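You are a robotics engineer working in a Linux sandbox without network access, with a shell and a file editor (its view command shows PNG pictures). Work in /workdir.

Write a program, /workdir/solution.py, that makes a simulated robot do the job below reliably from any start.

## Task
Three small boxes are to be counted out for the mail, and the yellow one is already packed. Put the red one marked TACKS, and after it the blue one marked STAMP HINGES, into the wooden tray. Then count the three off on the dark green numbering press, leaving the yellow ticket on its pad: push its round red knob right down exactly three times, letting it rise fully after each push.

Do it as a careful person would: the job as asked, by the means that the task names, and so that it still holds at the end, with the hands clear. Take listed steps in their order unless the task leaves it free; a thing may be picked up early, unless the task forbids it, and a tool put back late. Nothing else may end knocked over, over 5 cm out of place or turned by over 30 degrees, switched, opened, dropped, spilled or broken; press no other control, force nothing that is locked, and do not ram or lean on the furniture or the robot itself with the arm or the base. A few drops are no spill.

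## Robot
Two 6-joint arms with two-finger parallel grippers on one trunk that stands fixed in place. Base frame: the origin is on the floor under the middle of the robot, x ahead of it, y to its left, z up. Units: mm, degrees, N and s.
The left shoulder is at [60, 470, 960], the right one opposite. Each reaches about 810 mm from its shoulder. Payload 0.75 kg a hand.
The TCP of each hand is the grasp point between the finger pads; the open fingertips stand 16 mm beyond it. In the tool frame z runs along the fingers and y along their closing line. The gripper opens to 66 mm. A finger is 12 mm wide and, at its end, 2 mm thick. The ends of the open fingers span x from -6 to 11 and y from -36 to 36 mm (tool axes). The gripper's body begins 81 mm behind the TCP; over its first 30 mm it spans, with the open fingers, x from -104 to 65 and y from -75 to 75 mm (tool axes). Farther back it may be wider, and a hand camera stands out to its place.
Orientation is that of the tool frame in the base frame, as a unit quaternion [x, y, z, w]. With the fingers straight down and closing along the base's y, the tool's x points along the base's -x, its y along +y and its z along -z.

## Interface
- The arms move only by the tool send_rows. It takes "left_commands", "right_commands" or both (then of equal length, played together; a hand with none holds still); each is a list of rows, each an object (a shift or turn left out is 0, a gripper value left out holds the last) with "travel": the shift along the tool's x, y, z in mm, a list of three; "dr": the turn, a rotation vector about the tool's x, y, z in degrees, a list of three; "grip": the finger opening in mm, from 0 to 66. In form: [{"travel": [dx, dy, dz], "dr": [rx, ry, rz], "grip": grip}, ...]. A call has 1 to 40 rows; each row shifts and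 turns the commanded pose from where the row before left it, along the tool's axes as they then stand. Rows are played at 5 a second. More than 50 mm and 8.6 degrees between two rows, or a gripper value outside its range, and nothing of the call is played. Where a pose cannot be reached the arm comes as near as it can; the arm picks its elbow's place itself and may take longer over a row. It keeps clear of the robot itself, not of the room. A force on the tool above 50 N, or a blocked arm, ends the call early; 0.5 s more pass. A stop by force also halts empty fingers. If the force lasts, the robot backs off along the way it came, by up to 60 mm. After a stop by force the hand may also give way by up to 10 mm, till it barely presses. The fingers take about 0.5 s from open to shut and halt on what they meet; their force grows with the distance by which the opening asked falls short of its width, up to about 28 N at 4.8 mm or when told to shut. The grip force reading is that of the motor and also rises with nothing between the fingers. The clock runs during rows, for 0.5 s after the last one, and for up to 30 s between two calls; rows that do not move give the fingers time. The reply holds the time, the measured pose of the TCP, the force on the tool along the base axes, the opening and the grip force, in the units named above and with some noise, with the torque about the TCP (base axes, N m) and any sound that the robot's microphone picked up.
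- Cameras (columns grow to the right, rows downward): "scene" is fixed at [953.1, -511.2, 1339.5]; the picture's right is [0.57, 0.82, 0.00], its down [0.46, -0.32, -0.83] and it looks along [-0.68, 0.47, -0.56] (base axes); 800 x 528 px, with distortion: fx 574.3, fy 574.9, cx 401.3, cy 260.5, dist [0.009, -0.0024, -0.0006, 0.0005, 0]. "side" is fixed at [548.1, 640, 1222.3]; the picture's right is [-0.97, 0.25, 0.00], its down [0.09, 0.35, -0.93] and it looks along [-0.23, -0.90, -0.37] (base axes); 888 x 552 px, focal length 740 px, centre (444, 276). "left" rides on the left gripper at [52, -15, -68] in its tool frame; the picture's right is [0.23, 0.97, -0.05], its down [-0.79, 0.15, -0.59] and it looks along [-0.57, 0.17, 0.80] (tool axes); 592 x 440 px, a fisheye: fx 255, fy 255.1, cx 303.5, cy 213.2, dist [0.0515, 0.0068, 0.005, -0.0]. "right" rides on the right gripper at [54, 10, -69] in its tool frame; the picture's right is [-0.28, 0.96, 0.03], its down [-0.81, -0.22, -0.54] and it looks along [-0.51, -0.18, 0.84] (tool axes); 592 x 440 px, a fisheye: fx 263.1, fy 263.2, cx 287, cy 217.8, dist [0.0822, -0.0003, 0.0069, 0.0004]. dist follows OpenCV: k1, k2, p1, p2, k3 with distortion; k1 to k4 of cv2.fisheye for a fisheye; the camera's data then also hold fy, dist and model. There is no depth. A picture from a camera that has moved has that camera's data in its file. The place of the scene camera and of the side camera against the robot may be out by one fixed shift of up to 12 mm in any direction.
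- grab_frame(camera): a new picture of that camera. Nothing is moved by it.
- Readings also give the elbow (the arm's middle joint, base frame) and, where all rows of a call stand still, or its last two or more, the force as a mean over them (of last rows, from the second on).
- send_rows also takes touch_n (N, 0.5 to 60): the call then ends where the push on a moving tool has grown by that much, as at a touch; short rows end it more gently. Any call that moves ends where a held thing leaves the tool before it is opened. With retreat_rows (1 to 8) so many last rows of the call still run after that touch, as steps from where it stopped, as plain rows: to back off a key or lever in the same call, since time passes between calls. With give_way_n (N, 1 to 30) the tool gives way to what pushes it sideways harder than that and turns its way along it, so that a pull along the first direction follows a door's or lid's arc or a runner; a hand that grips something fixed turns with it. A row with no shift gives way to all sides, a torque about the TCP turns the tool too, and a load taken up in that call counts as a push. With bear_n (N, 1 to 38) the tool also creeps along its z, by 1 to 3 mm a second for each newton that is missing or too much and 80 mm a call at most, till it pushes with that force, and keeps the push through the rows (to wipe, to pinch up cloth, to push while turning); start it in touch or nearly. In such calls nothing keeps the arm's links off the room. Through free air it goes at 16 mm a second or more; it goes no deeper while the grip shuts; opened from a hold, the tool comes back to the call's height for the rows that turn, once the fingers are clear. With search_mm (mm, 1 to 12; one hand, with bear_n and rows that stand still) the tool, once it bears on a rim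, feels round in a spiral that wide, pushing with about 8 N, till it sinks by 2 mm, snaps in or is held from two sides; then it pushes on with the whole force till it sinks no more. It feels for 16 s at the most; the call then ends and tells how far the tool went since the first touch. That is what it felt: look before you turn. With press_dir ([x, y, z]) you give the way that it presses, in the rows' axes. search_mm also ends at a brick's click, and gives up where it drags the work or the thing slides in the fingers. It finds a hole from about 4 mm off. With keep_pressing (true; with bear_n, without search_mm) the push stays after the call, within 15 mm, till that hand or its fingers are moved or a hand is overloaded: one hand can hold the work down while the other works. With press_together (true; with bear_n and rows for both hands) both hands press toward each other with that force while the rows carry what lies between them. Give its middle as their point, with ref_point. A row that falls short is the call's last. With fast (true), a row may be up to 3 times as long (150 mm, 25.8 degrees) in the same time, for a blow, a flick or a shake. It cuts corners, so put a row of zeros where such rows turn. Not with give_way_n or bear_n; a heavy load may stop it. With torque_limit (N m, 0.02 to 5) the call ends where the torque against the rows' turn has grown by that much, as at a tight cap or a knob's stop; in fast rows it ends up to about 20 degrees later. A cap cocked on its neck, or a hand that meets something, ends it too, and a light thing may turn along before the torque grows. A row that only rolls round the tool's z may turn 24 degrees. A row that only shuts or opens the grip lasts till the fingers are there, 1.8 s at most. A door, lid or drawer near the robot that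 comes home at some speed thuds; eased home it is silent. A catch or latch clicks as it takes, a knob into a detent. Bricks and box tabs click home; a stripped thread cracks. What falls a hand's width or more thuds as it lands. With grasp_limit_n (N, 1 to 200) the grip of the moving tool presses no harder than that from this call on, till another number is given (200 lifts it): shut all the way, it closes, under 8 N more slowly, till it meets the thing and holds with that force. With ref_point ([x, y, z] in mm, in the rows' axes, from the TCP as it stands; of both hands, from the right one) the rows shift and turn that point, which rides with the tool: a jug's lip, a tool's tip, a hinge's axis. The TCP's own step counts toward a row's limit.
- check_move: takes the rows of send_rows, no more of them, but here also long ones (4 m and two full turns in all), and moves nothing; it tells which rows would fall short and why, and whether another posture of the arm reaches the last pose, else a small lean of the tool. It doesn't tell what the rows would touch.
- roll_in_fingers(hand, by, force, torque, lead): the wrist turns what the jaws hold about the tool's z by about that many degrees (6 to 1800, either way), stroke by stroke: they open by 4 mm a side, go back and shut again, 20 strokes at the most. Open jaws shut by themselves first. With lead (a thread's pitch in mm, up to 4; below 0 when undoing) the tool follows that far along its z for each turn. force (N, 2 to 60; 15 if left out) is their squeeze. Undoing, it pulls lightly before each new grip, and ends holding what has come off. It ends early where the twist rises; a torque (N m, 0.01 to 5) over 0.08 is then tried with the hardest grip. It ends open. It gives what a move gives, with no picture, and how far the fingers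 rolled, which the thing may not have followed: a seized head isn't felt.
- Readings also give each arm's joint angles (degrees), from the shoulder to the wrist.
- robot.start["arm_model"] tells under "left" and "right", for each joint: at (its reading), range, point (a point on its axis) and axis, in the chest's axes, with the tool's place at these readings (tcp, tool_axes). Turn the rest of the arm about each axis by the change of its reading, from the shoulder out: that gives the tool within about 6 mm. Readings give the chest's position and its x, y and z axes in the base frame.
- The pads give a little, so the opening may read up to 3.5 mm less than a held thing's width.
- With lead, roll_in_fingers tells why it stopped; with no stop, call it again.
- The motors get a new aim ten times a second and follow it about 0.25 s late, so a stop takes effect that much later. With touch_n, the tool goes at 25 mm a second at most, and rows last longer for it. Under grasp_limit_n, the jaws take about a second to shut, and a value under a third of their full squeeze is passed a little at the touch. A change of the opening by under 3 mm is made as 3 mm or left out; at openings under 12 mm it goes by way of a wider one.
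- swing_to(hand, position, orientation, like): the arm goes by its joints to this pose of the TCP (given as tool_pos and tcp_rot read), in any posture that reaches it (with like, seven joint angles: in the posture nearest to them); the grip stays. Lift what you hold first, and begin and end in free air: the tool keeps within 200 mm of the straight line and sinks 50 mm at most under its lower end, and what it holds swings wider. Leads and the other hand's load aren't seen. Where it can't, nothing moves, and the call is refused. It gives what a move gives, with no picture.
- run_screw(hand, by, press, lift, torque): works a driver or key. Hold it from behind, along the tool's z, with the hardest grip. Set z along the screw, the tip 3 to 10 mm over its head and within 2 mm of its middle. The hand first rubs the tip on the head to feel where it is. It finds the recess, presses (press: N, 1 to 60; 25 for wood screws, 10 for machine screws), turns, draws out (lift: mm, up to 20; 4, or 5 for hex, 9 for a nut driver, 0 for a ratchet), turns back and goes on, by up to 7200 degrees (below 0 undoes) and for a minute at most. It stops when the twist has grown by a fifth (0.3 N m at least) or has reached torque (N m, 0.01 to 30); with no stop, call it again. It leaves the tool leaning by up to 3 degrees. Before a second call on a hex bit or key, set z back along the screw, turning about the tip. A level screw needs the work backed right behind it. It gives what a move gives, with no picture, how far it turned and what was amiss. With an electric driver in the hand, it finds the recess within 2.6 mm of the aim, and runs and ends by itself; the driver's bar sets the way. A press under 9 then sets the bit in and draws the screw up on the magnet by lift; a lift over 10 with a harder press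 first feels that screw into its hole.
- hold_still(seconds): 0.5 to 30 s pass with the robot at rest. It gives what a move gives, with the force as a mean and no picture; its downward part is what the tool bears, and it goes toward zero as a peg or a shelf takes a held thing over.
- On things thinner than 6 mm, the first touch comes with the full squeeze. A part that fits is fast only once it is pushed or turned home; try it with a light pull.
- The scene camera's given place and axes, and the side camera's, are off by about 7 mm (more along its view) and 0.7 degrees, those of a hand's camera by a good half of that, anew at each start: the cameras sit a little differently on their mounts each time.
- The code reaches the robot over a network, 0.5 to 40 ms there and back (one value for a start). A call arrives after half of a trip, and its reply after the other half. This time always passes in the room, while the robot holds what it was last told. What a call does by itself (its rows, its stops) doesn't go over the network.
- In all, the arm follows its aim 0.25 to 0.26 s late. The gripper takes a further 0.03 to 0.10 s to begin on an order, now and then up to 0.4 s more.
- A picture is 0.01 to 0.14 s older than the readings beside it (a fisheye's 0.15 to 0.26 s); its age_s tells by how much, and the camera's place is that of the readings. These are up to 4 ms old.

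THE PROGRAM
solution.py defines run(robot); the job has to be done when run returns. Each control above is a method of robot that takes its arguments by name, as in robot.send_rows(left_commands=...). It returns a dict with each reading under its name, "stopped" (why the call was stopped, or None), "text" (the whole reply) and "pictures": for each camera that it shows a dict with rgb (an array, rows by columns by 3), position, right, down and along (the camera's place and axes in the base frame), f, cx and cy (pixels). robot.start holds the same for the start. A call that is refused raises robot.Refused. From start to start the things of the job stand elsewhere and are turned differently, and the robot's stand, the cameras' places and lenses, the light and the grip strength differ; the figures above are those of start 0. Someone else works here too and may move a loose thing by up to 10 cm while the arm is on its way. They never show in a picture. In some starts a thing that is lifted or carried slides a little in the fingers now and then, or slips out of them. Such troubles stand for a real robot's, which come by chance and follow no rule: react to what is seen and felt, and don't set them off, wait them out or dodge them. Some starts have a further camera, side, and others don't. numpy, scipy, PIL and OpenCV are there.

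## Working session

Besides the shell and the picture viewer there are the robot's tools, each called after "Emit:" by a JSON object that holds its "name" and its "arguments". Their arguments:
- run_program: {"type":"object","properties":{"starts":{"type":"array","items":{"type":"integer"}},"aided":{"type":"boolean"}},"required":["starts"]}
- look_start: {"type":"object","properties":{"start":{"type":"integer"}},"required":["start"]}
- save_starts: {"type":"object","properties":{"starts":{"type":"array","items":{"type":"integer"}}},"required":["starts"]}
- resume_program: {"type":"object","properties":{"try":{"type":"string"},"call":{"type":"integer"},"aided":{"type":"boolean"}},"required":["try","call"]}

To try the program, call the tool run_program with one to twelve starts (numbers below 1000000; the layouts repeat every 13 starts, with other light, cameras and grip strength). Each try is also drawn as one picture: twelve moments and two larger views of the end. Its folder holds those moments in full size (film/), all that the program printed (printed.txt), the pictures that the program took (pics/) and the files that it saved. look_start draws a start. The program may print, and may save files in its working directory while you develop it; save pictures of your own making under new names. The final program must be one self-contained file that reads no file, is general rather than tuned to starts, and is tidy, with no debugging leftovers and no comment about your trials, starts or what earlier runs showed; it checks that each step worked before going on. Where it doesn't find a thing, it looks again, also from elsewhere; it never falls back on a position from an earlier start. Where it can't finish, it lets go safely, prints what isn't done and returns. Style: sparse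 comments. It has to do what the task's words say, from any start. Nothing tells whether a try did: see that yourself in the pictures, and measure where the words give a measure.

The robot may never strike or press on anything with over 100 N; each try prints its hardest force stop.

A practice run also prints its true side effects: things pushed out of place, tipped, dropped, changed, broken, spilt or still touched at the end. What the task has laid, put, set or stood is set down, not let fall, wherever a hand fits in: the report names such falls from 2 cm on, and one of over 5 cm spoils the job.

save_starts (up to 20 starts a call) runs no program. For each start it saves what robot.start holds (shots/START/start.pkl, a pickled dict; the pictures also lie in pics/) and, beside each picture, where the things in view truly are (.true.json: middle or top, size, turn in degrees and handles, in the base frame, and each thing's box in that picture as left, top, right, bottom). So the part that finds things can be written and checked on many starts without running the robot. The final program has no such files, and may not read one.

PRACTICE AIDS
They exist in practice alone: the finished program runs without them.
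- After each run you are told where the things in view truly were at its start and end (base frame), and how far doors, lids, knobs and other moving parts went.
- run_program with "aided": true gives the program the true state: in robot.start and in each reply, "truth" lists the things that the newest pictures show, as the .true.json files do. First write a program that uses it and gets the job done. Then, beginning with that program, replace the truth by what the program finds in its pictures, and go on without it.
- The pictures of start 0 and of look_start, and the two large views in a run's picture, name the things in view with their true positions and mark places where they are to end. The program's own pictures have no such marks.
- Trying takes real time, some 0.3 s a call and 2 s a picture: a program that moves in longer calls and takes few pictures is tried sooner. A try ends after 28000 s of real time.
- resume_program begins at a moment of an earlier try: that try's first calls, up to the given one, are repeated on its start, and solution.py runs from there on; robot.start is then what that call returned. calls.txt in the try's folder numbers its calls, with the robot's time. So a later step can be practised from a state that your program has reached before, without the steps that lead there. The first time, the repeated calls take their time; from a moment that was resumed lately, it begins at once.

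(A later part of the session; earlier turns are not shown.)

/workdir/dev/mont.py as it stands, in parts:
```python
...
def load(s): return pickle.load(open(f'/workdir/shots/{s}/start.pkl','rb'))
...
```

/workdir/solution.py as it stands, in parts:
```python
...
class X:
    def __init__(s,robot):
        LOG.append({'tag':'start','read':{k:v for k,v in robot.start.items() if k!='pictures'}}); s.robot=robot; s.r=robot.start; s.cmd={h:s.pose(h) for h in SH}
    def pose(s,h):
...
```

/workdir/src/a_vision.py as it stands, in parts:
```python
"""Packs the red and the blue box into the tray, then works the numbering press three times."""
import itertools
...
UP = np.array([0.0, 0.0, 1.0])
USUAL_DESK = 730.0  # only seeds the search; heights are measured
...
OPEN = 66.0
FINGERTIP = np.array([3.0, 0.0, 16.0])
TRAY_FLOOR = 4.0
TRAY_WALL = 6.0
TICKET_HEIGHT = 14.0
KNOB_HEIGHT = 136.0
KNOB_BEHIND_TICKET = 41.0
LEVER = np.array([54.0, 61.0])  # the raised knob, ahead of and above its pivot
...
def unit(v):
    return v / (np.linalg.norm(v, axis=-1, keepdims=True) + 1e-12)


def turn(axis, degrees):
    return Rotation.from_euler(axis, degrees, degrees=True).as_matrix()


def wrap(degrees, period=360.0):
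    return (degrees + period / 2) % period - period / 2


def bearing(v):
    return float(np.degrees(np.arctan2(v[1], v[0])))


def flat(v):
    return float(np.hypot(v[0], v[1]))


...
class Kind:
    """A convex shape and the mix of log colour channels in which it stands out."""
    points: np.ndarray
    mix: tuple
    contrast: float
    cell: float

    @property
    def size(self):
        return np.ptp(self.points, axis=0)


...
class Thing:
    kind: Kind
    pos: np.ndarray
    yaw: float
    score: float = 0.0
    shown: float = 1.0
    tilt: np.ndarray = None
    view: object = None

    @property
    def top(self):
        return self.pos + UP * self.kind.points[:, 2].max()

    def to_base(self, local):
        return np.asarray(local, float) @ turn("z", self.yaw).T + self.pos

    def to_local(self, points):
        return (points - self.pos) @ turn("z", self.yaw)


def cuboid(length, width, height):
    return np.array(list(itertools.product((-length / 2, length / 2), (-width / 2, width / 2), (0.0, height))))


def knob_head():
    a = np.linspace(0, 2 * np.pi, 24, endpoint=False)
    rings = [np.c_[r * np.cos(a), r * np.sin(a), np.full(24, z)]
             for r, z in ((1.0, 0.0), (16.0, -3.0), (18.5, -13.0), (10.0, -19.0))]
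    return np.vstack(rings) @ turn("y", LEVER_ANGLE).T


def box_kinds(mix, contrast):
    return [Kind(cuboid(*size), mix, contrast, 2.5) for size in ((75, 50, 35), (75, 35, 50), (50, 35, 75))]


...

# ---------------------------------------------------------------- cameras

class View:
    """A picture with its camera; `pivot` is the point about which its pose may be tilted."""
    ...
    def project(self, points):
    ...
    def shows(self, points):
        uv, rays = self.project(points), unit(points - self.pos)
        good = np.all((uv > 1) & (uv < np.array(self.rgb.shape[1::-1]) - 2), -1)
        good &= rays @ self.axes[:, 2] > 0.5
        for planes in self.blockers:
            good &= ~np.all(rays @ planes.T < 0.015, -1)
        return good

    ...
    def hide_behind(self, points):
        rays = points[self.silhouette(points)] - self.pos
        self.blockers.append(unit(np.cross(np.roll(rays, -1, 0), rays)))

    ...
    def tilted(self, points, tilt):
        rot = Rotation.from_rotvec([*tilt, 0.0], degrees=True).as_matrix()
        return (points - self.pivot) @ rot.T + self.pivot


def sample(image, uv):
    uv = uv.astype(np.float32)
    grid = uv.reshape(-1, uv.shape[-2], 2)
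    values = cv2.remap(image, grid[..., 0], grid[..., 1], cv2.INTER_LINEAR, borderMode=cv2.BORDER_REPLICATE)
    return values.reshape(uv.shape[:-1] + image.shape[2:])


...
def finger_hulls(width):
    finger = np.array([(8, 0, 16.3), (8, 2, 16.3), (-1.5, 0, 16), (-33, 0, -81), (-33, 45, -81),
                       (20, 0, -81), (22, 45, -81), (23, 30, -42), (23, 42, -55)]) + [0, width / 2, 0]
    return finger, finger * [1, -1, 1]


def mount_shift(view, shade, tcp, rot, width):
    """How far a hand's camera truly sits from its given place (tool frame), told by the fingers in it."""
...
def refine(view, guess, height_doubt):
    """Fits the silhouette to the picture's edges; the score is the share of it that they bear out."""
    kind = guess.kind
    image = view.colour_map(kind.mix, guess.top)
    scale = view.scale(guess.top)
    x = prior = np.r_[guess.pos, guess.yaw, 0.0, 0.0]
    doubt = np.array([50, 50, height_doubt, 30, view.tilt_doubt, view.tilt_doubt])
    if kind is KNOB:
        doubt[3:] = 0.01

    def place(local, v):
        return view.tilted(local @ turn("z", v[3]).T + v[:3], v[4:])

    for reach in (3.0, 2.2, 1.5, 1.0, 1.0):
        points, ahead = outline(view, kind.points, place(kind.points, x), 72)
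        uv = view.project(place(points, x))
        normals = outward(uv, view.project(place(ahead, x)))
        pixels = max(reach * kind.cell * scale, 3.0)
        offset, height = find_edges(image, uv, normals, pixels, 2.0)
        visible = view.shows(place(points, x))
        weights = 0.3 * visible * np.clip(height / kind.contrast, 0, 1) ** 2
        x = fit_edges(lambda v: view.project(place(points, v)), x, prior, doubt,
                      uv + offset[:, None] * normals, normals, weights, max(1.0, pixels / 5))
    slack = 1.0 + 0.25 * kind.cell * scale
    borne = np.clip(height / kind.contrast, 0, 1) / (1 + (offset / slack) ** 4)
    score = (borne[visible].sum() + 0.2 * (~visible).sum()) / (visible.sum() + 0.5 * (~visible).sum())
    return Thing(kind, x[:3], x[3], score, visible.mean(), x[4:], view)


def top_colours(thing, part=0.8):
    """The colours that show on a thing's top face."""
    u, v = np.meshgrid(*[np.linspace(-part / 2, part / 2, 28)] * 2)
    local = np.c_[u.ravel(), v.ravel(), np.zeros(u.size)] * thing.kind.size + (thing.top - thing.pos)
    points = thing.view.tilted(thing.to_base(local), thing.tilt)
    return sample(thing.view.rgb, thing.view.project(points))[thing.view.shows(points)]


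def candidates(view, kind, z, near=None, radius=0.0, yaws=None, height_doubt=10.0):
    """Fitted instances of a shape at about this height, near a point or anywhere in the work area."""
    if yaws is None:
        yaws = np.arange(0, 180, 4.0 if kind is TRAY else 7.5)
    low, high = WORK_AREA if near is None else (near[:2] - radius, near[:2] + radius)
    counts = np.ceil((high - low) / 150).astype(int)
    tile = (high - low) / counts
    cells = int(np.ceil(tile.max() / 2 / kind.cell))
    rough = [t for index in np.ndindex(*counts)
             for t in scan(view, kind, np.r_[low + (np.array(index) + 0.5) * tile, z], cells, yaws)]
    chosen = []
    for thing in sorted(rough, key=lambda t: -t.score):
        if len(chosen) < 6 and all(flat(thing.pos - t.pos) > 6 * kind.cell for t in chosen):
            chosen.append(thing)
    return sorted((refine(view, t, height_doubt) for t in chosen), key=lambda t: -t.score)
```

View /workdir/view/m.png

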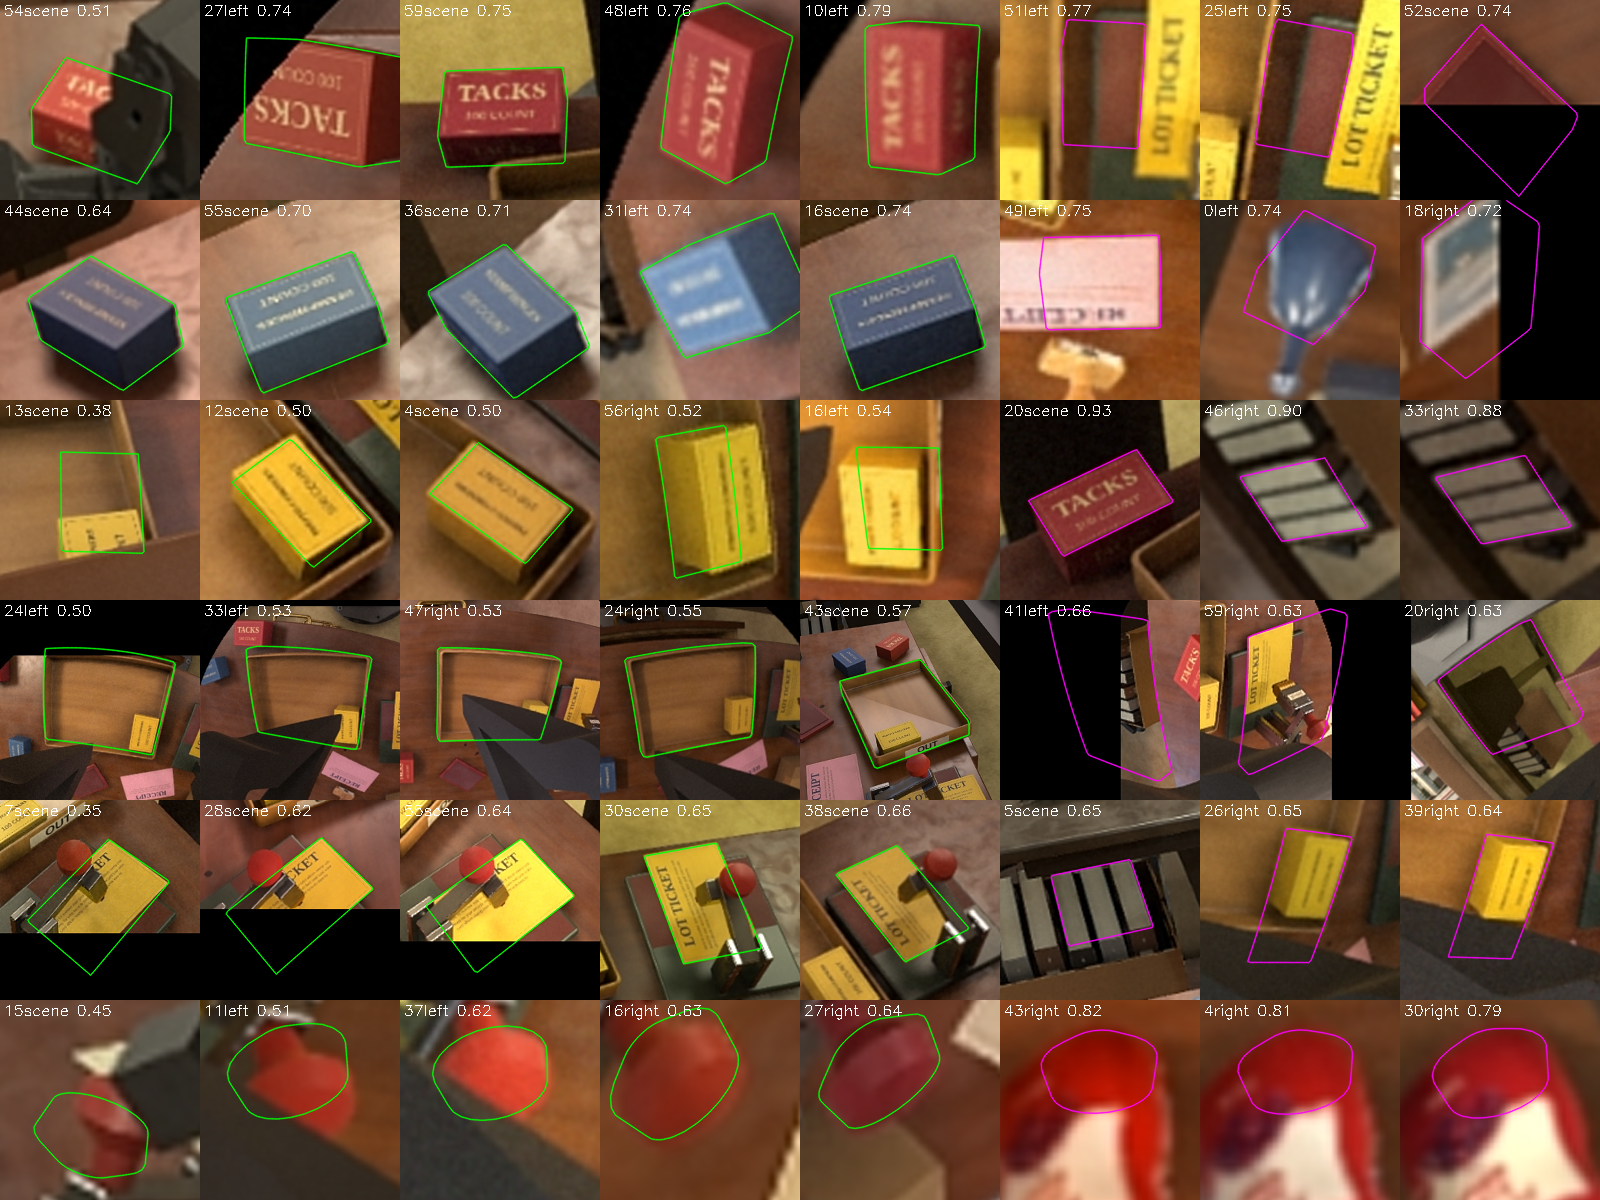

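```bash
cd /workdir; python3 - <<'E'
import pickle
L=pickle.load(open('runs/002_start0/log.pkl','rb'))
e=[e for e in L if e['tag']=='knob150'][0]
print([l for l in e['last']['text'].split('\n') if not l.startswith(('left_','right_','chest'))])
s=open('src/a_vision.py').read()
s=s.replace('''    """A convex shape and the mix of log colour channels in which it stands out."""
    points: np.ndarray
    mix: tuple
    contrast: float
    cell: float
''','''    """A convex shape. Its outline steps by `contrast` in `mix`, a sum of log colour channels;
    its top reaches `depth` in the sum `hue`; its lettering is light in the channel `ink`."""
    points: np.ndarray
    cell: float
    mix: tuple
    contrast: float
    hue: tuple
    depth: float
    ink: int = None
''')
a=s.index('def box_kinds');b=s.index('# ---------------------------------------------------------------- cameras')
s=s[:a]+'''def resting_ways(box):
    """A box label up, then on each face whatever shows on top."""
    return [box] + [replace(box, points=cuboid(*size), ink=None)
                    for size in ((75, 50, 35), (75, 35, 50), (50, 35, 75))]


BOXES = {"red": resting_ways(Kind(cuboid(75, 50, 35), 2.5, (1, -1, 0), 0.25, (1, -1, 0), 0.55, 1)),
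         "blue": resting_ways(Kind(cuboid(75, 50, 35), 2.5, (-1, 0, 1), 0.5, (-1, 0, 1), 0.1, 0))}
YELLOW_BOX = Kind(cuboid(75, 50, 35), 2.5, (-0.3, 1.4, -1), 0.25, (-1, 2, -1), 0.55)
TRAY = Kind(cuboid(200, 260, 35), 5.0, (-1, 2, -1), 0.22, (-1, 2, -1), 0.0)
TICKET = Kind(cuboid(140, 90, 0), 4.0, (0.3, 1.4, -1), 1.0, (-1, 2, -1), 0.5)
KNOB = Kind(knob_head(), 2.0, (1.2, -1, 0), 0.4, (1, -1, 0), 0.45)


'''+s[b:]
a=s.index('def top_colours');b=s.index('def candidates')
s=s[:a]+'''def likeness(thing):
    """From 0 to 1: whether the top face has the right colour and lettering."""
    kind, view = thing.kind, thing.view
    u, v = np.meshgrid(*[np.linspace(-0.4, 0.4, 28)] * 2)
    local = np.c_[u.ravel(), v.ravel(), np.zeros(u.size)] * kind.size
    points = view.tilted(thing.to_base(local - 9 * UP if kind is KNOB else local + kind.size * UP), thing.tilt)
    colours = np.log(sample(view.rgb, view.project(points))[view.shows(points)] + 8)
    if len(colours) < 100:
        return 0.0
    hue = colours @ kind.hue
    value = np.clip(1 + (np.percentile(hue, 60) - kind.depth) / 0.3, 0, 1)
    if kind.ink is not None:
        ground = np.median(colours[hue >= np.median(hue), kind.ink])
        value *= np.interp(np.mean(colours[:, kind.ink] > ground + 0.2), (0.01, 0.08), (0.65, 1))
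    return value


'''+s[b:]
s=s.replace('''    return Thing(kind, x[:3], x[3], score, visible.mean(), x[4:], view)
''','''    thing = Thing(kind, x[:3], x[3], score, x[4:], view)
    thing.score *= likeness(thing)
    return thing
''').replace("    shown: float = 1.0\n","")
s+='''

def best_of(things, least):
    return max((t for t in things if t.score >= least), key=lambda t: t.score, default=None)


def consensus(things):
    """The find that the cameras together bear out best."""
    def backing(thing):
        return [t for t in things if flat(t.pos - thing.pos) < 55 and (t is thing or t.view is not thing.view)]

    def weights(group):
        return [(t.score - 0.45) ** 2 for t in group]

    things = [t for t in things if t.score > 0.5]
    lead = max(things, key=lambda t: sum(weights(backing(t))) + 0.01 * t.score, default=None)
    if lead is None or sum(weights(backing(lead))) < 0.02:
        return None
    return replace(lead, pos=np.average([t.pos for t in backing(lead)], 0, weights(backing(lead))))


def footprint(size):
    """Corners and edge middles of a rectangle."""
    return np.array([(x, y, 0) for x in (-0.5, 0, 0.5) for y in (-0.5, 0, 0.5) if x or y]) * size


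def outside(local, size):
    """Signed distance of points from a rectangle about the origin."""
    over = abs(local[..., :2]) - np.asarray(size)[:2] / 2
    return np.linalg.norm(np.maximum(over, 0), axis=-1) + np.minimum(over.max(-1), 0)


def overhang(box, tray):
    """How far a box reaches over the tray's inner walls; negative when it is clear of them."""
    return outside(tray.to_local(box.to_base(footprint(box.kind.size))), TRAY.size).max() + TRAY_WALL
'''
open('src/a_vision.py','w').write(s)
E
cat > src/b_arm.py <<'E'


# ---------------------------------------------------------------- arms

class Setback(Exception):
    """A step did not work out; it may be tried again."""


def pointing(yaw, pitch=0.0, roll=0.0):
    """Fingers down and closing across `yaw`; pitch leans them toward it, roll to its left."""
    return turn("z", yaw) @ turn("x", roll) @ turn("y", 180 - pitch)


class Arm:
    def __init__(self, rig, side):
        self.rig, self.side = rig, side
        model = rig.robot.start["arm_model"][side]
        joints = np.array(model["point"])
        self.shoulder = joints[1] + rig.readings["chest position"]
        self.hand_length = np.linalg.norm(joints[5] - model["tcp"])
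        self.span = np.linalg.norm(joints[3] - joints[1]) + np.linalg.norm(joints[5] - joints[3])
        self.aim, self.aim_rot = self.pos, self.rot
        self.mount, self.mount_quality = np.zeros(3), 0.5
        self.load = None

    @property
    def pos(self):
        return np.array(self.rig.readings[self.side + "_tool_pos"])

    @property
    def rot(self):
        return Rotation.from_quat(self.rig.readings[self.side + "_tcp_rot"]).as_matrix()

    @property
    def width(self):
        return self.rig.readings[self.side + "_grip_width"]

    @property
    def force(self):
        return np.array(self.rig.readings[self.side + "_force"])

    @property
    def elbow(self):
        return np.array(self.rig.readings[self.side + "_elbow"])

    @property
    def wrist(self):
        return self.pos - self.hand_length * self.rot[:, 2]

    @property
    def tip(self):
        return self.pos + self.rot @ FINGERTIP

    @property
    def lag(self):
        """How far the tool stands above its command."""
        return self.pos[2] - self.aim[2]

    def strain(self, pos, rot):
        """Cost of poses: a stretched arm reads false forces, and the wrist's roll is limited."""
        offset = pos - self.shoulder
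        spare = self.span - np.linalg.norm(offset - self.hand_length * rot[..., 2], axis=-1)
        twist = abs(wrap(np.degrees(np.arctan2(-rot[..., 1, 0], -rot[..., 0, 0])
                                    - np.arctan2(offset[..., 1], offset[..., 0]))))
        return ((np.maximum(90 - spare, 0) / 30) ** 2 + (np.maximum(42 - spare, 0) / 5) ** 2
                + (twist / 90) ** 2 + (np.maximum(twist - 130, 0) / 5) ** 2)

    def compliance(self):
        """The fingertips' give in mm per N, from the joints' springs (N m per radian)."""
        across = unit(np.cross(UP, self.wrist - self.shoulder))
        springs = ((UP, self.shoulder, 150), (across, self.shoulder, 230), (across, self.elbow, 300),
                   (unit(self.wrist - self.elbow), self.wrist, 150), (across, self.wrist, 150))
        sweeps = [np.cross(axis, self.tip - point) / np.sqrt(1000 * k) for axis, point, k in springs]
        return sum(np.outer(s, s) for s in sweeps)

    def hulls(self):
        """Convex point sets that cover the fingers and their load, and those that cover the rest."""
        near = list(finger_hulls(self.width)) + ([] if self.load is None else [self.load])
        body = np.r_[cuboid(170, 150, 40) + [-20, 0, -121], cuboid(80, 80, 0) - UP * self.hand_length]
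        link = cuboid(60, 60, 60) - 30 * UP
        far = [body @ self.rot.T + self.pos, np.r_[link + self.wrist, link + self.elbow],
               np.r_[link + self.elbow, link + self.shoulder]]
        return [points @ self.rot.T + self.pos for points in near], far

    def lean_and_yaw(self, pos, rot):
        axis = np.cross(-UP, rot[:, 2])
        lean = unit(axis) * np.degrees(np.arctan2(np.linalg.norm(axis), -rot[2, 2]))
        upright = Rotation.from_rotvec(-lean, degrees=True).apply(-rot[:, 0])
        radial = bearing(pos - self.shoulder)
        return np.r_[lean[:2], radial + wrap(bearing(upright) - radial)]

    def move(self, pos, rot=None, step=35.0):
        """Commands a straight line, `step` mm a row, rolling the wrist the way that has no stop."""
        rot = self.aim_rot if rot is None else rot
        start, end = self.lean_and_yaw(self.aim, self.aim_rot), self.lean_and_yaw(pos, rot)
        count = int(max(np.linalg.norm(pos - self.aim) / step, np.linalg.norm(end - start) / 7)) + 1
        frames = [Rotation.from_rotvec([x, y, 0], degrees=True) * Rotation.from_matrix(pointing(yaw))
                  for x, y, yaw in np.linspace(start, end, count + 1)]
        rows = [{"travel": a.inv().apply((pos - self.aim) / count).tolist(),
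                 "dr": (a.inv() * b).as_rotvec(degrees=True).tolist()} for a, b in zip(frames, frames[1:])]
        self.aim, self.aim_rot = np.array(pos, float), rot
        for first in range(0, count, 40):
            self.send(rows[first:first + 40])

    def send(self, rows, **options):
        try:
            reply = self.rig.robot.send_rows(**{self.side + "_commands": rows}, **options)
        except self.rig.robot.Refused as refusal:
            self.aim, self.aim_rot = self.pos, self.rot
            raise Setback(f"a move was refused: {refusal}") from refusal
        self.rig.readings = reply
        if reply["stopped"] or "commanded pose is now" in reply["text"]:
            self.aim, self.aim_rot = self.pos, self.rot
        if reply["stopped"]:
            raise Setback(reply["stopped"])

    def grip(self, width, **options):
        self.send([{"grip": float(width)}, {"grip": float(width)}], **options)

    def settle(self, pos, slack, tries=4):
        """Moves the command on until the soft joints have brought the tool to `pos`."""
        for _ in range(tries):
            miss = pos - self.pos
            if np.all(abs(miss) < slack):
                return
            self.move(self.aim + np.clip(miss * (abs(miss) > np.divide(slack, 3)), -15, 15), step=10)

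    def rise_to(self, z, step=30.0):
        if self.pos[2] < z:
            self.move(np.r_[self.aim[:2], max(z + 12, self.aim[2])], step=step)
        for _ in range(2):
            if self.pos[2] < z - 3:
                self.move(self.aim + UP * min(z - self.pos[2], 20), step=step)

    def travel(self, pos, rot, clear):
        """Goes to a pose with the level part of the way at the height `clear` or above."""
        if self.pos[2] < clear - 25:
            self.move(*self.within_reach(np.r_[self.aim[:2], clear], self.aim_rot))
        if pos[2] < clear - 25:
            self.move(*self.within_reach(np.r_[pos[:2], clear], rot))
        self.move(pos, rot)

    def within_reach(self, pos, rot):
        """The pose, with the fingers leaning away from the shoulder as far as the reach asks."""
        axis = unit(np.cross(pos - self.shoulder, UP))
        for lean in range(0, 46, 3):
            leaning = Rotation.from_rotvec(axis * lean, degrees=True).as_matrix() @ rot
            if np.linalg.norm(pos - self.hand_length * leaning[:, 2] - self.shoulder) < self.span - 45:
                break
        return pos, leaning

    def viewpoint(self, target, distance):
        """A pose from which the hand's camera has the target clear of the fingers."""
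        seen = np.array([52 - 0.25 * distance, 0, distance - 68])
        radial = bearing(target - self.shoulder)
        poses = [(target - pointing(radial, lean) @ seen, pointing(radial, lean), lean) for lean in range(0, 46, 3)]
        return min(poses, key=lambda p: self.strain(p[0], p[1]) + (p[2] / 15) ** 2)[:2]

    def lower_until_touch(self, expected, free_lag):
        """Sinks until the tool stops following; returns how far above `expected` that was."""
        while self.lag < free_lag + 9:
            if self.pos[2] < expected - 25:
                raise Setback("nothing was felt under the box")
            before = self.pos[2]
            step = 10.0 if before - expected > 14 else 5.0
            self.move(self.aim - step * UP, step=6)
            if before - self.pos[2] > 0.75 * step:
                free_lag = self.lag
        height = self.pos[2] - expected
        self.move(self.aim + UP * (self.lag - free_lag))
        return height


class Rig:
    """The robot's arms and cameras."""

    def __init__(self, robot):
        self.robot = robot
        self.readings = robot.start
        self.arms = {side: Arm(self, side) for side in ("left", "right")}
        self.fixed = [name for name in ("scene", "side") if name in robot.start["pictures"]]

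    def look(self, camera):
        return self.view(camera, self.robot.grab_frame(camera=camera)["pictures"][camera])

    def view(self, camera, picture):
        view = View(picture)
        arm = self.arms.get(camera)
        if arm is None:
            hulls = [hull for a in self.arms.values() for group in a.hulls() for hull in group]
        else:
            if arm.mount_quality < 0.93 and arm.width > OPEN - 3:
                shift, quality = mount_shift(view, -np.sqrt(view.rgb[..., 0]), arm.pos, arm.rot, arm.width)
                if quality > arm.mount_quality:
                    arm.mount, arm.mount_quality = shift, quality
            view.pos = view.pos + arm.rot @ arm.mount
            view.pivot, view.tilt_doubt = arm.pos, 3.0
            hulls = arm.hulls()[0]
        for hull in hulls:
            view.hide_behind(hull)
        return view
E
cat > src/c_job.py <<'E'


# ---------------------------------------------------------------- planning

PAD = np.array([3.0, 0.0, 6.0])  # middle of the part of the pads that holds a box
PAD_DEPTH = 13.0
GRIP_FORCE = 16.0
PITCHES = np.arange(-30, 31, 5.0)


def slots_in(tray, contents, kind):
    """Places and yaws for a box in the tray, each with a cost for tight room and for lying askew."""
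    xs, ys, yaws = np.meshgrid(np.arange(-64, 65, 8.0), np.arange(-96, 97, 8.0), np.arange(0, 360, 15.0))
    spots = tray.to_base(np.c_[xs.ravel(), ys.ravel(), np.full(xs.size, TRAY_FLOOR)])
    yaws = yaws.ravel() + tray.yaw
    points = spots[:, None] + handled_footprint(kind) @ turn("z", -yaws[:, None])
    room = -outside(tray.to_local(points), TRAY.size).max(1) - TRAY_WALL
    for other in contents:
        room = np.minimum(room, outside(other.to_local(points), other.kind.size).min(1))
    cost = crowding(room) + 0.5 * abs(np.sin(2 * np.radians(yaws - tray.yaw)))
    if not np.any(room > 3):
        raise Setback("no room is left in the tray")
    return spots[room > 3], yaws[room > 3], cost[room > 3]


def handled_footprint(kind):
    return np.r_[footprint(kind.size), footprint([24, kind.size[1] + 20, 0])]


def crowding(room):
    return (np.maximum(34 - room, 0) / 7) ** 2


def slot_strain(arm, spots, yaws, pitch):
    return arm.strain(spots + 85 * UP, turn("z", yaws[:, None]) @ pointing(0, pitch))


def choose_slot(arm, tray, contents, kind, pitch, leave_room):
    spots, yaws, cost = slots_in(tray, contents, kind)
    total = cost + slot_strain(arm, spots, yaws, pitch)
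    shortlist = np.argsort(total)[:150]
    if leave_room:
        later = cost + np.min([slot_strain(arm, spots, yaws, p) + (p / 15) ** 2 for p in (0, 10, 20, 30)], 0)
        others = np.argsort(later)[:1500]
        points = spots[others, None] + handled_footprint(kind) @ turn("z", -yaws[others, None])
        for i in shortlist:
            room = outside(Thing(kind, spots[i], yaws[i]).to_local(points), kind.size).min(1)
            total[i] += (later[others] + crowding(room)).min()
    best = shortlist[total[shortlist].argmin()]
    return spots[best], yaws[best]


def grasp_pose(box, rot):
    return box.top - PAD_DEPTH * UP - rot @ PAD


def choose_grasp(arm, box, tray, contents):
    """Yaw, pitch and roll of a grasp that is in reach both at the box and in the tray."""
    spots, yaws, cost = slots_in(tray, contents, box.kind)
    placing = {pitch: (cost + slot_strain(arm, spots, yaws, pitch)).min() for pitch in PITCHES}

    def total(option):
        rot = pointing(*option)
        return (arm.strain(grasp_pose(box, rot) + 60 * UP, rot) + placing[option[1]]
                + (option[1] / 15) ** 2 + (option[2] / 4) ** 2)

    return min(itertools.product((box.yaw, box.yaw + 180), PITCHES, np.arange(-20, 21, 2.0)), key=total)


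def knob_advance(depth):
    """How far the knob has swung toward the ticket once it has sunk by `depth`."""
    return np.sqrt(LEVER @ LEVER - (LEVER[1] - np.clip(depth, 0, 21)) ** 2) - LEVER[0]


class Stroke:
    """One push of the knob with shut fingers, which start a little above it.

    The press stands loose, so the fingertips follow the lever's arc, and the command is
    set off sideways by as much as the soft arm gives under the push."""

    def __init__(self, arm, knob):
        self.arm = arm
        self.top = knob.pos.copy()
        self.forward = turn("z", knob.yaw) @ [-1.0, 0, 0]
        give = arm.compliance() @ (0.12 * self.forward - UP)
        self.drift = give / -give[2] + UP
        self.start = arm.tip
        self.free_offset = arm.aim - arm.tip
        self.deepest = -np.inf
        self.done = False

    @property
    def depth(self):
        return self.top[2] - self.arm.tip[2]

    @property
    def squeeze(self):
        return (self.arm.tip + self.free_offset - self.arm.aim)[2]

    def on_arc(self, depth):
        return self.start + self.forward * knob_advance(depth)

    def step(self, down, last_travel):
        """Lowers the command by `down`; returns how far the fingertips sank."""
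        arm, before = self.arm, self.depth
        stray = np.clip(self.on_arc(before) - arm.tip, -8, 8)
        ahead = self.on_arc(before + last_travel)
        lead = 2.0 * np.sign(down) * self.forward * (before > -1)
        squeeze = max(self.squeeze + down - last_travel, 0)
        aim = ahead + self.free_offset + squeeze * self.drift + lead + 0.6 * stray
        arm.move(np.r_[aim[:2], arm.aim[2] - down], step=8)
        self.deepest = max(self.deepest, self.depth)
        return self.depth - before

    def push(self):
        """Goes down until the lever is at its stop: it has sunk its way and more push moves it no farther."""
        travel, stalled = 4.0, 0
        for _ in range(50):
            travel = self.step(5.0, travel)
            if travel < 0.5 and abs(self.depth) < 7 and not stalled and self.squeeze < 12:
                self.top[2] = self.arm.tip[2]
                self.deepest = 0.0
            stalled = stalled + 1 if travel < 0.5 else 0
            force = np.linalg.norm(self.arm.force)
            if self.depth > 30 or flat(self.on_arc(self.depth) - self.arm.tip) > 22:
                raise Setback("the fingers came off the knob")
            if self.depth > 13 and (stalled >= 3 or (stalled and force > 40 and self.depth > 17)):
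                self.done = True
                return
        raise Setback("the knob does not go down")

    def release(self):
        travel = 0.0
        for _ in range(25):
            if self.depth < -4:
                return
            travel = self.step(-10.0, travel)


# ---------------------------------------------------------------- the job

class Job:
    def __init__(self, robot):
        self.rig = Rig(robot)
        self.desk = USUAL_DESK
        self.views = [self.rig.view(name, picture) for name, picture in robot.start["pictures"].items()]
        self.tray = None
        self.tray_marks = {}
        self.contents = {}
        self.handled = set()
        self.packed = []
        self.pushes = 0

    def other(self, arm):
        return next(a for a in self.rig.arms.values() if a is not arm)

    def nearest_arm(self, *points):
        arm = min(self.rig.arms.values(), key=lambda a: max(flat(p - a.shoulder) for p in points))
        self.park(self.other(arm))
        return arm

    def park(self, arm):
        pos = np.array([arm.shoulder[0] + 240, 0.85 * arm.shoulder[1], self.desk + 330])
        if np.linalg.norm(arm.aim - pos) > 30:
            arm.travel(pos, pointing(bearing(pos - arm.shoulder)), self.desk + 260)

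    def look_from_above(self, arm, target, distance):
        pos, rot = arm.viewpoint(target, distance)
        arm.travel(pos, rot, min(pos[2], self.desk + 200))
        return self.rig.look(arm.side)

    def survey(self, search, what):
        """Roughly finds a thing in all cameras, looking again from other places if need be."""
        stations = [None, None, (450, -300), (450, 250), (480, -30), (620, -330), (620, 250)]
        for station in stations:
            if station is not None:
                target = np.r_[station, self.desk]
                self.views = [self.look_from_above(self.nearest_arm(target), target, 400)]
                self.views += [self.rig.look(name) for name in self.rig.fixed]
            elif not self.views:
                self.views = [self.rig.look(name) for name in self.rig.fixed + list(self.rig.arms)]
            found = consensus([thing for view in self.views for thing in search(view)])
            if found:
                return found
            self.views = []
        raise Setback(f"{what} is not to be seen")

    def find_boxes(self, view, name, near=None, radius=0.0):
        """Label up as a rule; on other faces too where that finds nothing good."""
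        found = candidates(view, BOXES[name][0], self.desk, near, radius)
        if name in self.handled and not best_of(found, 0.9):
            found += [replace(t, score=0.95 * t.score) for kind in BOXES[name][1:]
                      for t in candidates(view, kind, self.desk, near, radius)]
        return found

    def find_knobs(self, view, near=None, radius=0.0):
        """Knobs that stand over one end of a ticket, which also tells the lever's direction."""
        found = []
        for ticket in candidates(view, TICKET, self.desk + TICKET_HEIGHT, near, radius)[:2]:
            for end in (1, -1) if ticket.score > 0.45 else ():
                spot = ticket.to_base([end * KNOB_BEHIND_TICKET, 0, KNOB_HEIGHT - TICKET_HEIGHT])
                spot = view.tilted(spot, ticket.tilt)
                yaw = ticket.yaw + 90 * (1 - end)
                found += [replace(knob, score=0.7 * knob.score + 0.3 * ticket.score)
                          for knob in candidates(view, KNOB, spot[2], spot, 30, [yaw])[:1]]
        return found

    # ------------------------------------------------------------ the tray

    def inspect_tray(self, arm):
        """Measures the tray and what lies in it with the hand's camera."""
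        for attempt in range(5):
            view = self.look_from_above(arm, self.tray.pos, 350 + 15 * attempt)
            tray = best_of(candidates(view, TRAY, self.desk, self.tray.pos, 140), 0.55)
            if tray is None:
                self.views = []
                self.tray = self.survey(lambda v: candidates(v, TRAY, self.desk), "the tray")
                continue
            centred = flat(tray.pos - self.tray.pos) < 50
            self.tray = tray
            if centred:
                break
        else:
            raise Setback("the tray cannot be made out")
        found = {name: self.find_boxes(view, name, tray.pos, 140) for name in BOXES}
        found["yellow"] = candidates(view, YELLOW_BOX, self.desk + TRAY_FLOOR, tray.pos, 140)
        self.contents = {}
        for name, things in found.items():
            things = [replace(t, pos=view.tilted(view.tilted(t.top, t.tilt), -tray.tilt) - (t.top - t.pos))
                      for t in things]
            box = best_of([t for t in things if outside(tray.to_local(t.pos), TRAY.size) < 0],
                          0.4 if name == "yellow" else 0.65)
            if box:
                self.contents[name] = box
        self.tray_marks = {name: best_of(candidates(self.rig.look(name), TRAY, self.desk, tray.pos, 60), 0.55)
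                           for name in self.rig.fixed}

    def follow_tray(self):
        """Tells by the fixed cameras whether the tray has been moved, and if so moves its record along."""
        for name, mark in self.tray_marks.items():
            if mark is None:
                continue
            view = self.rig.look(name)
            stayed = refine(view, mark, 0.1)
            now = best_of([stayed] + candidates(view, TRAY, mark.pos[2], mark.pos, 130, height_doubt=0.1), 0.55)
            if now is None:
                continue
            spin = wrap(now.yaw - mark.yaw, 180)
            if now.score < stayed.score + 0.08 or (flat(now.pos - mark.pos) < 8 and abs(spin) < 4):
                return False
            moved = replace(self.tray, pos=self.tray.pos + now.pos - mark.pos, yaw=self.tray.yaw + spin)
            self.contents = {key: replace(t, pos=moved.to_base(self.tray.to_local(t.pos)), yaw=t.yaw + spin)
                             for key, t in self.contents.items()}
            self.tray, self.tray_marks = moved, {name: now}
            return True
        return False

    def lies_in_tray(self, name):
        return name in self.contents and overhang(self.contents[name], self.tray) < 5

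    # ------------------------------------------------------------ the boxes

    def hover_over(self, arm, name, box, others):
        """Brings the hand over the box and confirms it there; returns it with the grasp for it."""
        for _ in range(4):
            grasp = choose_grasp(arm, box, self.tray, others)
            _, rot = arm.within_reach(box.top + 110 * UP, pointing(*grasp))
            arm.travel(box.top - rot @ [0, 0, 125], rot, box.top[2] + 120)
            seen = best_of(self.find_boxes(self.rig.look(arm.side), name, box.pos, 140), 0.7)
            if seen is None:
                raise Setback(f"the {name} box is not where it was seen")
            steady = flat(seen.pos - box.pos) < 40 and abs(wrap(seen.yaw - box.yaw, 180)) < 20
            if steady and seen.kind.size[2] == box.kind.size[2]:
                return seen, grasp
            box = seen
        raise Setback(f"the {name} box keeps changing its place")

    def line_up(self, arm, box, grasp):
        """Centres the open fingers just above the box, by the hand's own camera."""
        yaw, pitch, roll = grasp
        for attempt in range(6):
            yaw += wrap(box.yaw - yaw, 180)
            rot = pointing(yaw, pitch, roll)
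            target = grasp_pose(box, rot) + UP * (40 + 0.6 * abs(roll))
            miss = rot.T @ ((target - arm.pos) * [1, 1, 0])
            skew = wrap(bearing(rot[:, 1]) - bearing(arm.rot[:, 1]))
            if attempt and abs(miss[0]) < 6 and abs(miss[1]) < 1.5 + 0.5 * attempt and abs(skew) < 2 + attempt:
                return box
            if attempt == 0:
                arm.move(target, rot, step=25)
            elif abs(skew) > 1.5:
                arm.move(arm.aim, turn("z", skew) @ arm.aim_rot)
            arm.settle(np.r_[target[:2], min(arm.pos[2], target[2] + 8)], (1.5, 1.5, 8))
            found = candidates(self.rig.look(arm.side), box.kind, box.pos[2], box.pos, 30,
                               box.yaw + np.arange(-12, 13, 6.0), 15.0)
            seen = best_of(found, 0.65)
            if seen is None or flat(seen.pos - box.pos) > 25:
                raise Setback("the box is no longer under the hand")
            box = seen
        raise Setback("the fingers do not line up with the box")

    def take(self, arm, box):
        """Straddles the box and grips it; returns the arm's lag when it sinks freely."""
        free_lag = max(arm.lag, 4.0)
        for height in (24.0, 10.0, 0.0):
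            target = grasp_pose(box, arm.rot) + height * UP
            arm.move(np.r_[(arm.aim + 0.7 * (target - arm.pos))[:2], target[2] - free_lag], step=10)
            if height > 20:
                free_lag = min(arm.lag, 16.0)
            elif arm.lag > free_lag + 8:
                raise Setback("a finger met something on the way down")
        arm.grip(0, grasp_limit_n=GRIP_FORCE)
        if abs(arm.width - box.kind.size[1] + 1) > 7:
            raise Setback("the fingers did not close on the box")
        arm.load = (box.to_base(box.kind.points * [1.1, 1.1, 1]) - arm.pos) @ arm.rot
        return free_lag

    def set_down(self, arm, box, pitch, name, free_lag):
        """Carries the gripped box low over the rim and lets go once the tray's floor bears it."""
        held = arm.width
        level = turn("z", -bearing(arm.rot[:, 1]) + 90) @ (arm.pos - box.pos) * [1, 0, 1]
        floor = box.pos[2] + (0 if name in self.contents else TRAY_FLOOR)
        self.contents.pop(name, None)
        tallest = max([TRAY.size[2]] + [t.kind.size[2] + TRAY_FLOOR for t in self.contents.values()])
        carry = arm.pos[2] + tallest + 16
        blocked = []
        for _ in range(6):
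            arm.rise_to(carry, step=15)
            self.follow_tray()
            spot, yaw = choose_slot(arm, self.tray, list(self.contents.values()) + blocked, box.kind, pitch,
                                    len(self.packed) + 1 < len(BOXES))
            target = np.r_[spot[:2], floor] + turn("z", yaw) @ level
            arm.move(np.r_[target[:2], arm.aim[2]], pointing(yaw, pitch), step=22)
            if arm.width < held - 8:
                raise Setback("the box slipped out")
            if self.follow_tray():
                continue
            height = arm.lower_until_touch(target[2], free_lag + 5)
            if arm.width < held - 8:
                raise Setback("the box slipped out")
            if height < 20:
                self.let_go(arm)
                return
            blocked.append(Thing(replace(box.kind, points=cuboid(1, 1, 1)), spot, yaw))
        raise Setback("the box does not come down on the tray's floor")

    def let_go(self, arm):
        arm.grip(OPEN)
        arm.load = None
        arm.rise_to(self.desk + 95, step=18)

    def recover(self, arm):
        """Sets down whatever is still held, opens the fingers and lifts the hand."""
        self.views = []
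        for _ in range(3):
            try:
                if arm.load is not None and arm.width > 20:
                    arm.load = None
                    arm.lower_until_touch(self.desk + 25, 12.0)
                self.let_go(arm)
                return
            except Setback as setback:
                print(f"while letting go: {setback}")

    def pack(self, name):
        for attempt in range(8):
            arm = None
            try:
                if self.tray is None:
                    self.tray = self.survey(lambda v: candidates(v, TRAY, self.desk), "the tray")
                box = self.survey(lambda v: self.find_boxes(v, name), f"the {name} box")
                arm = self.nearest_arm(box.pos, (box.pos + 3 * self.tray.pos) / 4)
                if attempt or not self.tray_marks:
                    self.inspect_tray(arm)
                others = [t for key, t in self.contents.items() if key != name]
                box, grasp = self.hover_over(arm, name, box, others)
                box = self.line_up(arm, box, grasp)
                if name not in self.handled:
                    self.desk = box.pos[2]
                self.handled.add(name)
                self.views = []
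                self.set_down(arm, box, grasp[1], name, self.take(arm, box))
                self.inspect_tray(arm)
                if not self.lies_in_tray(name):
                    raise Setback("it does not show in the tray")
                self.packed.append(name)
                return True
            except Setback as setback:
                print(f"{name} box: {setback}")
                if arm is not None:
                    self.recover(arm)
                if attempt:
                    self.handled.add(name)
        return False

    # ------------------------------------------------------------ the press

    def approach_knob(self, arm, knob):
        """Confirms the press from above and brings the shut fingers over its knob."""
        for _ in range(3):
            middle = knob.to_base([-25, 0, -80])
            seen = best_of(self.find_knobs(self.look_from_above(arm, middle, 270), middle, 140), 0.6)
            if seen is None:
                raise Setback("the press is not where it was seen")
            steady, knob = flat(seen.pos - knob.pos) < 50, seen
            if steady:
                break
        radial = bearing(knob.pos - arm.shoulder)
        lean = min(range(0, 41, 2), key=lambda a: arm.strain(knob.pos + 40 * UP, pointing(radial, a)) + (a / 14) ** 2)
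        rot = pointing(radial, lean)
        arm.grip(0)
        arm.move(knob.pos + 55 * UP - rot @ FINGERTIP, rot)
        return self.sight_knob(arm, knob)

    def sight_knob(self, arm, knob):
        found = candidates(self.rig.look(arm.side), KNOB, knob.pos[2], knob.pos, 35, [knob.yaw], 15.0)
        seen = best_of(found, 0.55)
        if seen is None:
            raise Setback("the knob is no longer under the hand")
        return seen

    def aim_at_knob(self, arm, knob):
        """Ends a little above the knob's middle, coming from above."""
        for attempt in range(5):
            target = knob.pos + 18 * UP - arm.rot @ FINGERTIP
            if attempt and flat(target - arm.pos) < 1.5 + attempt:
                arm.move(arm.aim - UP * np.clip(arm.tip[2] - knob.pos[2] - 9, 5, 25), step=10)
                return knob
            if attempt == 0:
                arm.move(np.r_[(arm.aim + target - arm.pos)[:2], target[2] - 4], step=15)
            arm.settle(np.r_[target[:2], arm.pos[2]], (1.5, 1.5, 10))
            knob = self.sight_knob(arm, knob)
        raise Setback("the fingers do not line up with the knob")

    def push_knob(self, arm, knob):
        stroke = Stroke(arm, knob)
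        try:
            stroke.push()
        finally:
            # A push that was cut short at full depth has counted on the press all the same.
            self.pushes += stroke.done or 17 < stroke.deepest < 30
        stroke.release()
        arm.rise_to(arm.pos[2] + stroke.depth + 28)
        for _ in range(4):
            risen = self.sight_knob(arm, knob)
            if risen.pos[2] > knob.pos[2] - 7:
                return risen
            self.rig.readings = self.rig.robot.hold_still(seconds=2)
        raise Setback("the knob has not risen")

    def count_off(self, times):
        for _ in range(7):
            arm = None
            try:
                knob = self.survey(self.find_knobs, "the press")
                arm = self.nearest_arm(knob.pos)
                knob = self.approach_knob(arm, knob)
                while self.pushes < times:
                    knob = self.push_knob(arm, self.aim_at_knob(arm, knob))
            except Setback as setback:
                print(f"press: {setback}")
                self.views = []
            if arm is not None:
                self.clear_press(arm)
            if self.pushes >= times:
                return

    def clear_press(self, arm):
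        try:
            arm.rise_to(self.desk + KNOB_HEIGHT + 60)
            arm.grip(OPEN)
        except Setback as setback:
            print(f"while leaving the press: {setback}")

    def withdraw(self):
        for arm in self.rig.arms.values():
            try:
                self.park(arm)
            except Setback as setback:
                print(f"while withdrawing: {setback}")


def run(robot):
    job = Job(robot)
    if all(job.pack(name) for name in BOXES):
        job.count_off(3)
    job.withdraw()
    undone = [f"the {name} box is not in the tray" for name in BOXES if name not in job.packed]
    if job.pushes < 3:
        undone.append(f"the knob was pushed {job.pushes} of 3 times")
    print("Not done: " + "; ".join(undone) if undone else "Done: both boxes packed and the knob pushed three times.")
E
cat > src/z_debug.py <<'E'


# ---- development wrapper
import pickle as _pk, time as _tm, traceback as _tb, builtins as _bi
_LOG=[]; _TXT=[]
np.set_printoptions(precision=1,suppress=True,linewidth=200)
def _say(*a): _TXT.append(' '.join(str(x) for x in a))
def print(*a): _say('PRINT',*a); _bi.print(*a)
def _f(x):
    if isinstance(x,Thing): return f'<{x.pos} yaw {x.yaw:.1f} s {x.score:.2f} tilt {x.tilt} h {x.kind.size[2]:.0f} pic {getattr(x.view,"n",None)}>'
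    if isinstance(x,(tuple,list)): return '('+','.join(_f(y) for y in x)+')'
    if isinstance(x,(float,np.floating)): return f'{x:.1f}'
    return str(x)
def _trace(cls,name,extra=None):
    fn=getattr(cls,name) if cls else globals()[name]
    def w(*a,**k):
        r=fn(*a,**k); _say('#',name,_f(r),extra(*a) if extra else ''); return r
    setattr(cls,name,w) if cls else globals().__setitem__(name,w)
for _n in 'survey hover_over line_up take follow_tray sight_knob'.split(): _trace(Job,_n)
_trace(Job,'inspect_tray',lambda j,*a:_f(j.tray)+str({k:_f(v) for k,v in j.contents.items()})+str({k:_f(v) for k,v in j.tray_marks.items()}))
_trace(Arm,'lower_until_touch');_trace(None,'choose_slot');_trace(None,'mount_shift')
_trace(Stroke,'step',lambda s,*a:f'depth {s.depth:.1f} sq {s.squeeze:.1f} stray {(s.arm.tip-s.on_arc(s.depth))[:2]} F {s.arm.force}')
_trace(Stroke,'push',lambda s,*a:f'depth {s.depth:.1f} sq {s.squeeze:.1f} F {np.linalg.norm(s.arm.force):.0f} top {s.top} start {s.start}')
_view=Rig.view
def _v(self,camera,picture):
    v=_view(self,camera,picture); v.n=len(_LOG); a=self.arms.get(camera)
    p=dict(picture); p['rgb']=cv2.imencode('.png',p['rgb'])[1]
    _LOG.append(dict(cam=camera,pic=p,pos=v.pos,pivot=v.pivot,doubt=v.tilt_doubt,blockers=v.blockers,truth=self.robot.truth,load=a.load if a else None,read={k:x for k,x in self.readings.items() if k!='pictures'}))
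    _say('pic',v.n,camera); return v
Rig.view=_v
_send=Arm.send
def _s(self,rows,**k):
    try: _send(self,rows,**k)
    finally:
        r=self.rig.readings
        ex={k:v for k,v in r.items() if not k.startswith(('left_','right_','chest')) and 'joints allow' not in k and k not in('text','time_s','truth','pictures') and v}
        kn=[(t['now'],t['pivot']) for t in r.get('truth',[]) if 'knob' in t['name']] if self.side=='left' else ''
        _say('  mv',self.side[0],r['time_s'],len(rows),self.pos,'err',self.pos-self.aim,'F',self.force,'g',self.width,'spare %.0f'%(self.span-np.linalg.norm(self.wrist-self.shoulder)),kn,ex or '')
Arm.send=_s
class _Proxy:
    def __init__(s,r): s._r=r; s.truth=r.start.get('truth'); s.start=r.start; s.Refused=r.Refused
    def __getattr__(s,n):
        def f(**k):
            r=getattr(s._r,n)(**k); s.truth=r.get('truth'); return r
        return f
_run=run
def run(robot):
    t=_tm.process_time()
    try: _run(_Proxy(robot))
    except Exception: _say(_tb.format_exc()); raise
    finally:
        _say('cpu',_tm.process_time()-t)
        open('trace.txt','w').write('\n'.join(_TXT)+'\n'); _pk.dump(_LOG,open('log.pkl','wb'))
E
cat > build.sh <<'E'
#!/bin/bash
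cd /workdir; cat src/a_vision.py src/b_arm.py src/c_job.py > dev/sol.py
if [ "$1" = final ]; then cp dev/sol.py solution.py; else cat dev/sol.py src/z_debug.py $2 > solution.py; fi
python3 -c "import solution"; rm -rf __pycache__
E
chmod +x build.sh; ./build.sh; df -h /workdir | tail -1
```

```text
['time_s: 27.8', 'left hand out of reach, approached as far as the arm can: row 6 (row 6: the arm is stretched; short by 30.0 mm and 1.0 degrees)', "left joints allow a turn about the tool's z of: [220.0, -120.0]"]
/dev/vda        252G  1.9G   80G   3% /
```

Emit:
{"name": "run_program", "arguments": {"starts": [0], "aided": true}}

```text
start 0: the program ran to its end; ended at 241 s after 279 calls; force stops 1, the hardest at 54 N; side effects: none; picture: runs/007_start0/film.png
truly, at the start (base frame, mm): supply box middle [392.0, -358.0, 744.0], turned -36.0 degrees; outgoing mail tray top [468.0, -169.0, 730.0], turned 173.0 degrees; supply box middle [540.0, -369.0, 744.0], turned 80.0 degrees; numbering press knob middle [505.0, 105.0, 801.0], turned to -0.0 degrees (shut 0.0, open 18.0); lot ticket middle [476.0, 102.0, 739.0], turned -174.0 degrees; numbering press middle [509.0, 105.0, 769.0], turned -84.0 degrees; supply box middle [525.0, -80.0, 748.0], turned 173.0 degrees; outgoing mail tray middle [468.0, -169.0, 744.0], turned 173.0 degrees
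truly, at the end (base frame, mm): supply box middle [480.0, -214.0, 748.0], turned -4.0 degrees; outgoing mail tray top [469.0, -169.0, 730.0], turned 173.0 degrees; supply box middle [452.0, -156.0, 766.0], turned 82.0 degrees; numbering press knob middle [505.0, 100.0, 801.0], turned to -0.0 degrees (shut 0.0, open 18.0); outgoing mail tray middle [469.0, -169.0, 744.0], turned 173.0 degrees; bookplate card middle [595.0, 392.0, 727.0], turned -114.0 degrees
truly, parts that move: numbering press knob turns from 0 (shut) to 18 (open) degrees: -0 at the start, -0 to 16.8 on the way, -0 at the end; desk right top drawer slides from 0 (shut) to 360 (open) mm: 0 at the start, 0 to 0 on the way, 0 at the end; desk right second drawer slides from 0 (shut) to 360 (open) mm: 47.5 at the start, 47.5 to 47.5 on the way, 47.5 at the end; postal scale tare key slides from 0 (shut) to 3 (open) mm: -0 at the start, -0 to -0 on the way, -0 at the end
red box: the box is no longer under the hand
blue box: stopped in row 11 (right hand): the held thing left the tool; the commanded pose is now the measured one
press: stopped in row 1 (left hand): the force on the tool passed its limit at 54 N (the readings are from after the stop); the commanded pose is now the measured one
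Done: both boxes packed and the knob pushed three times.
```

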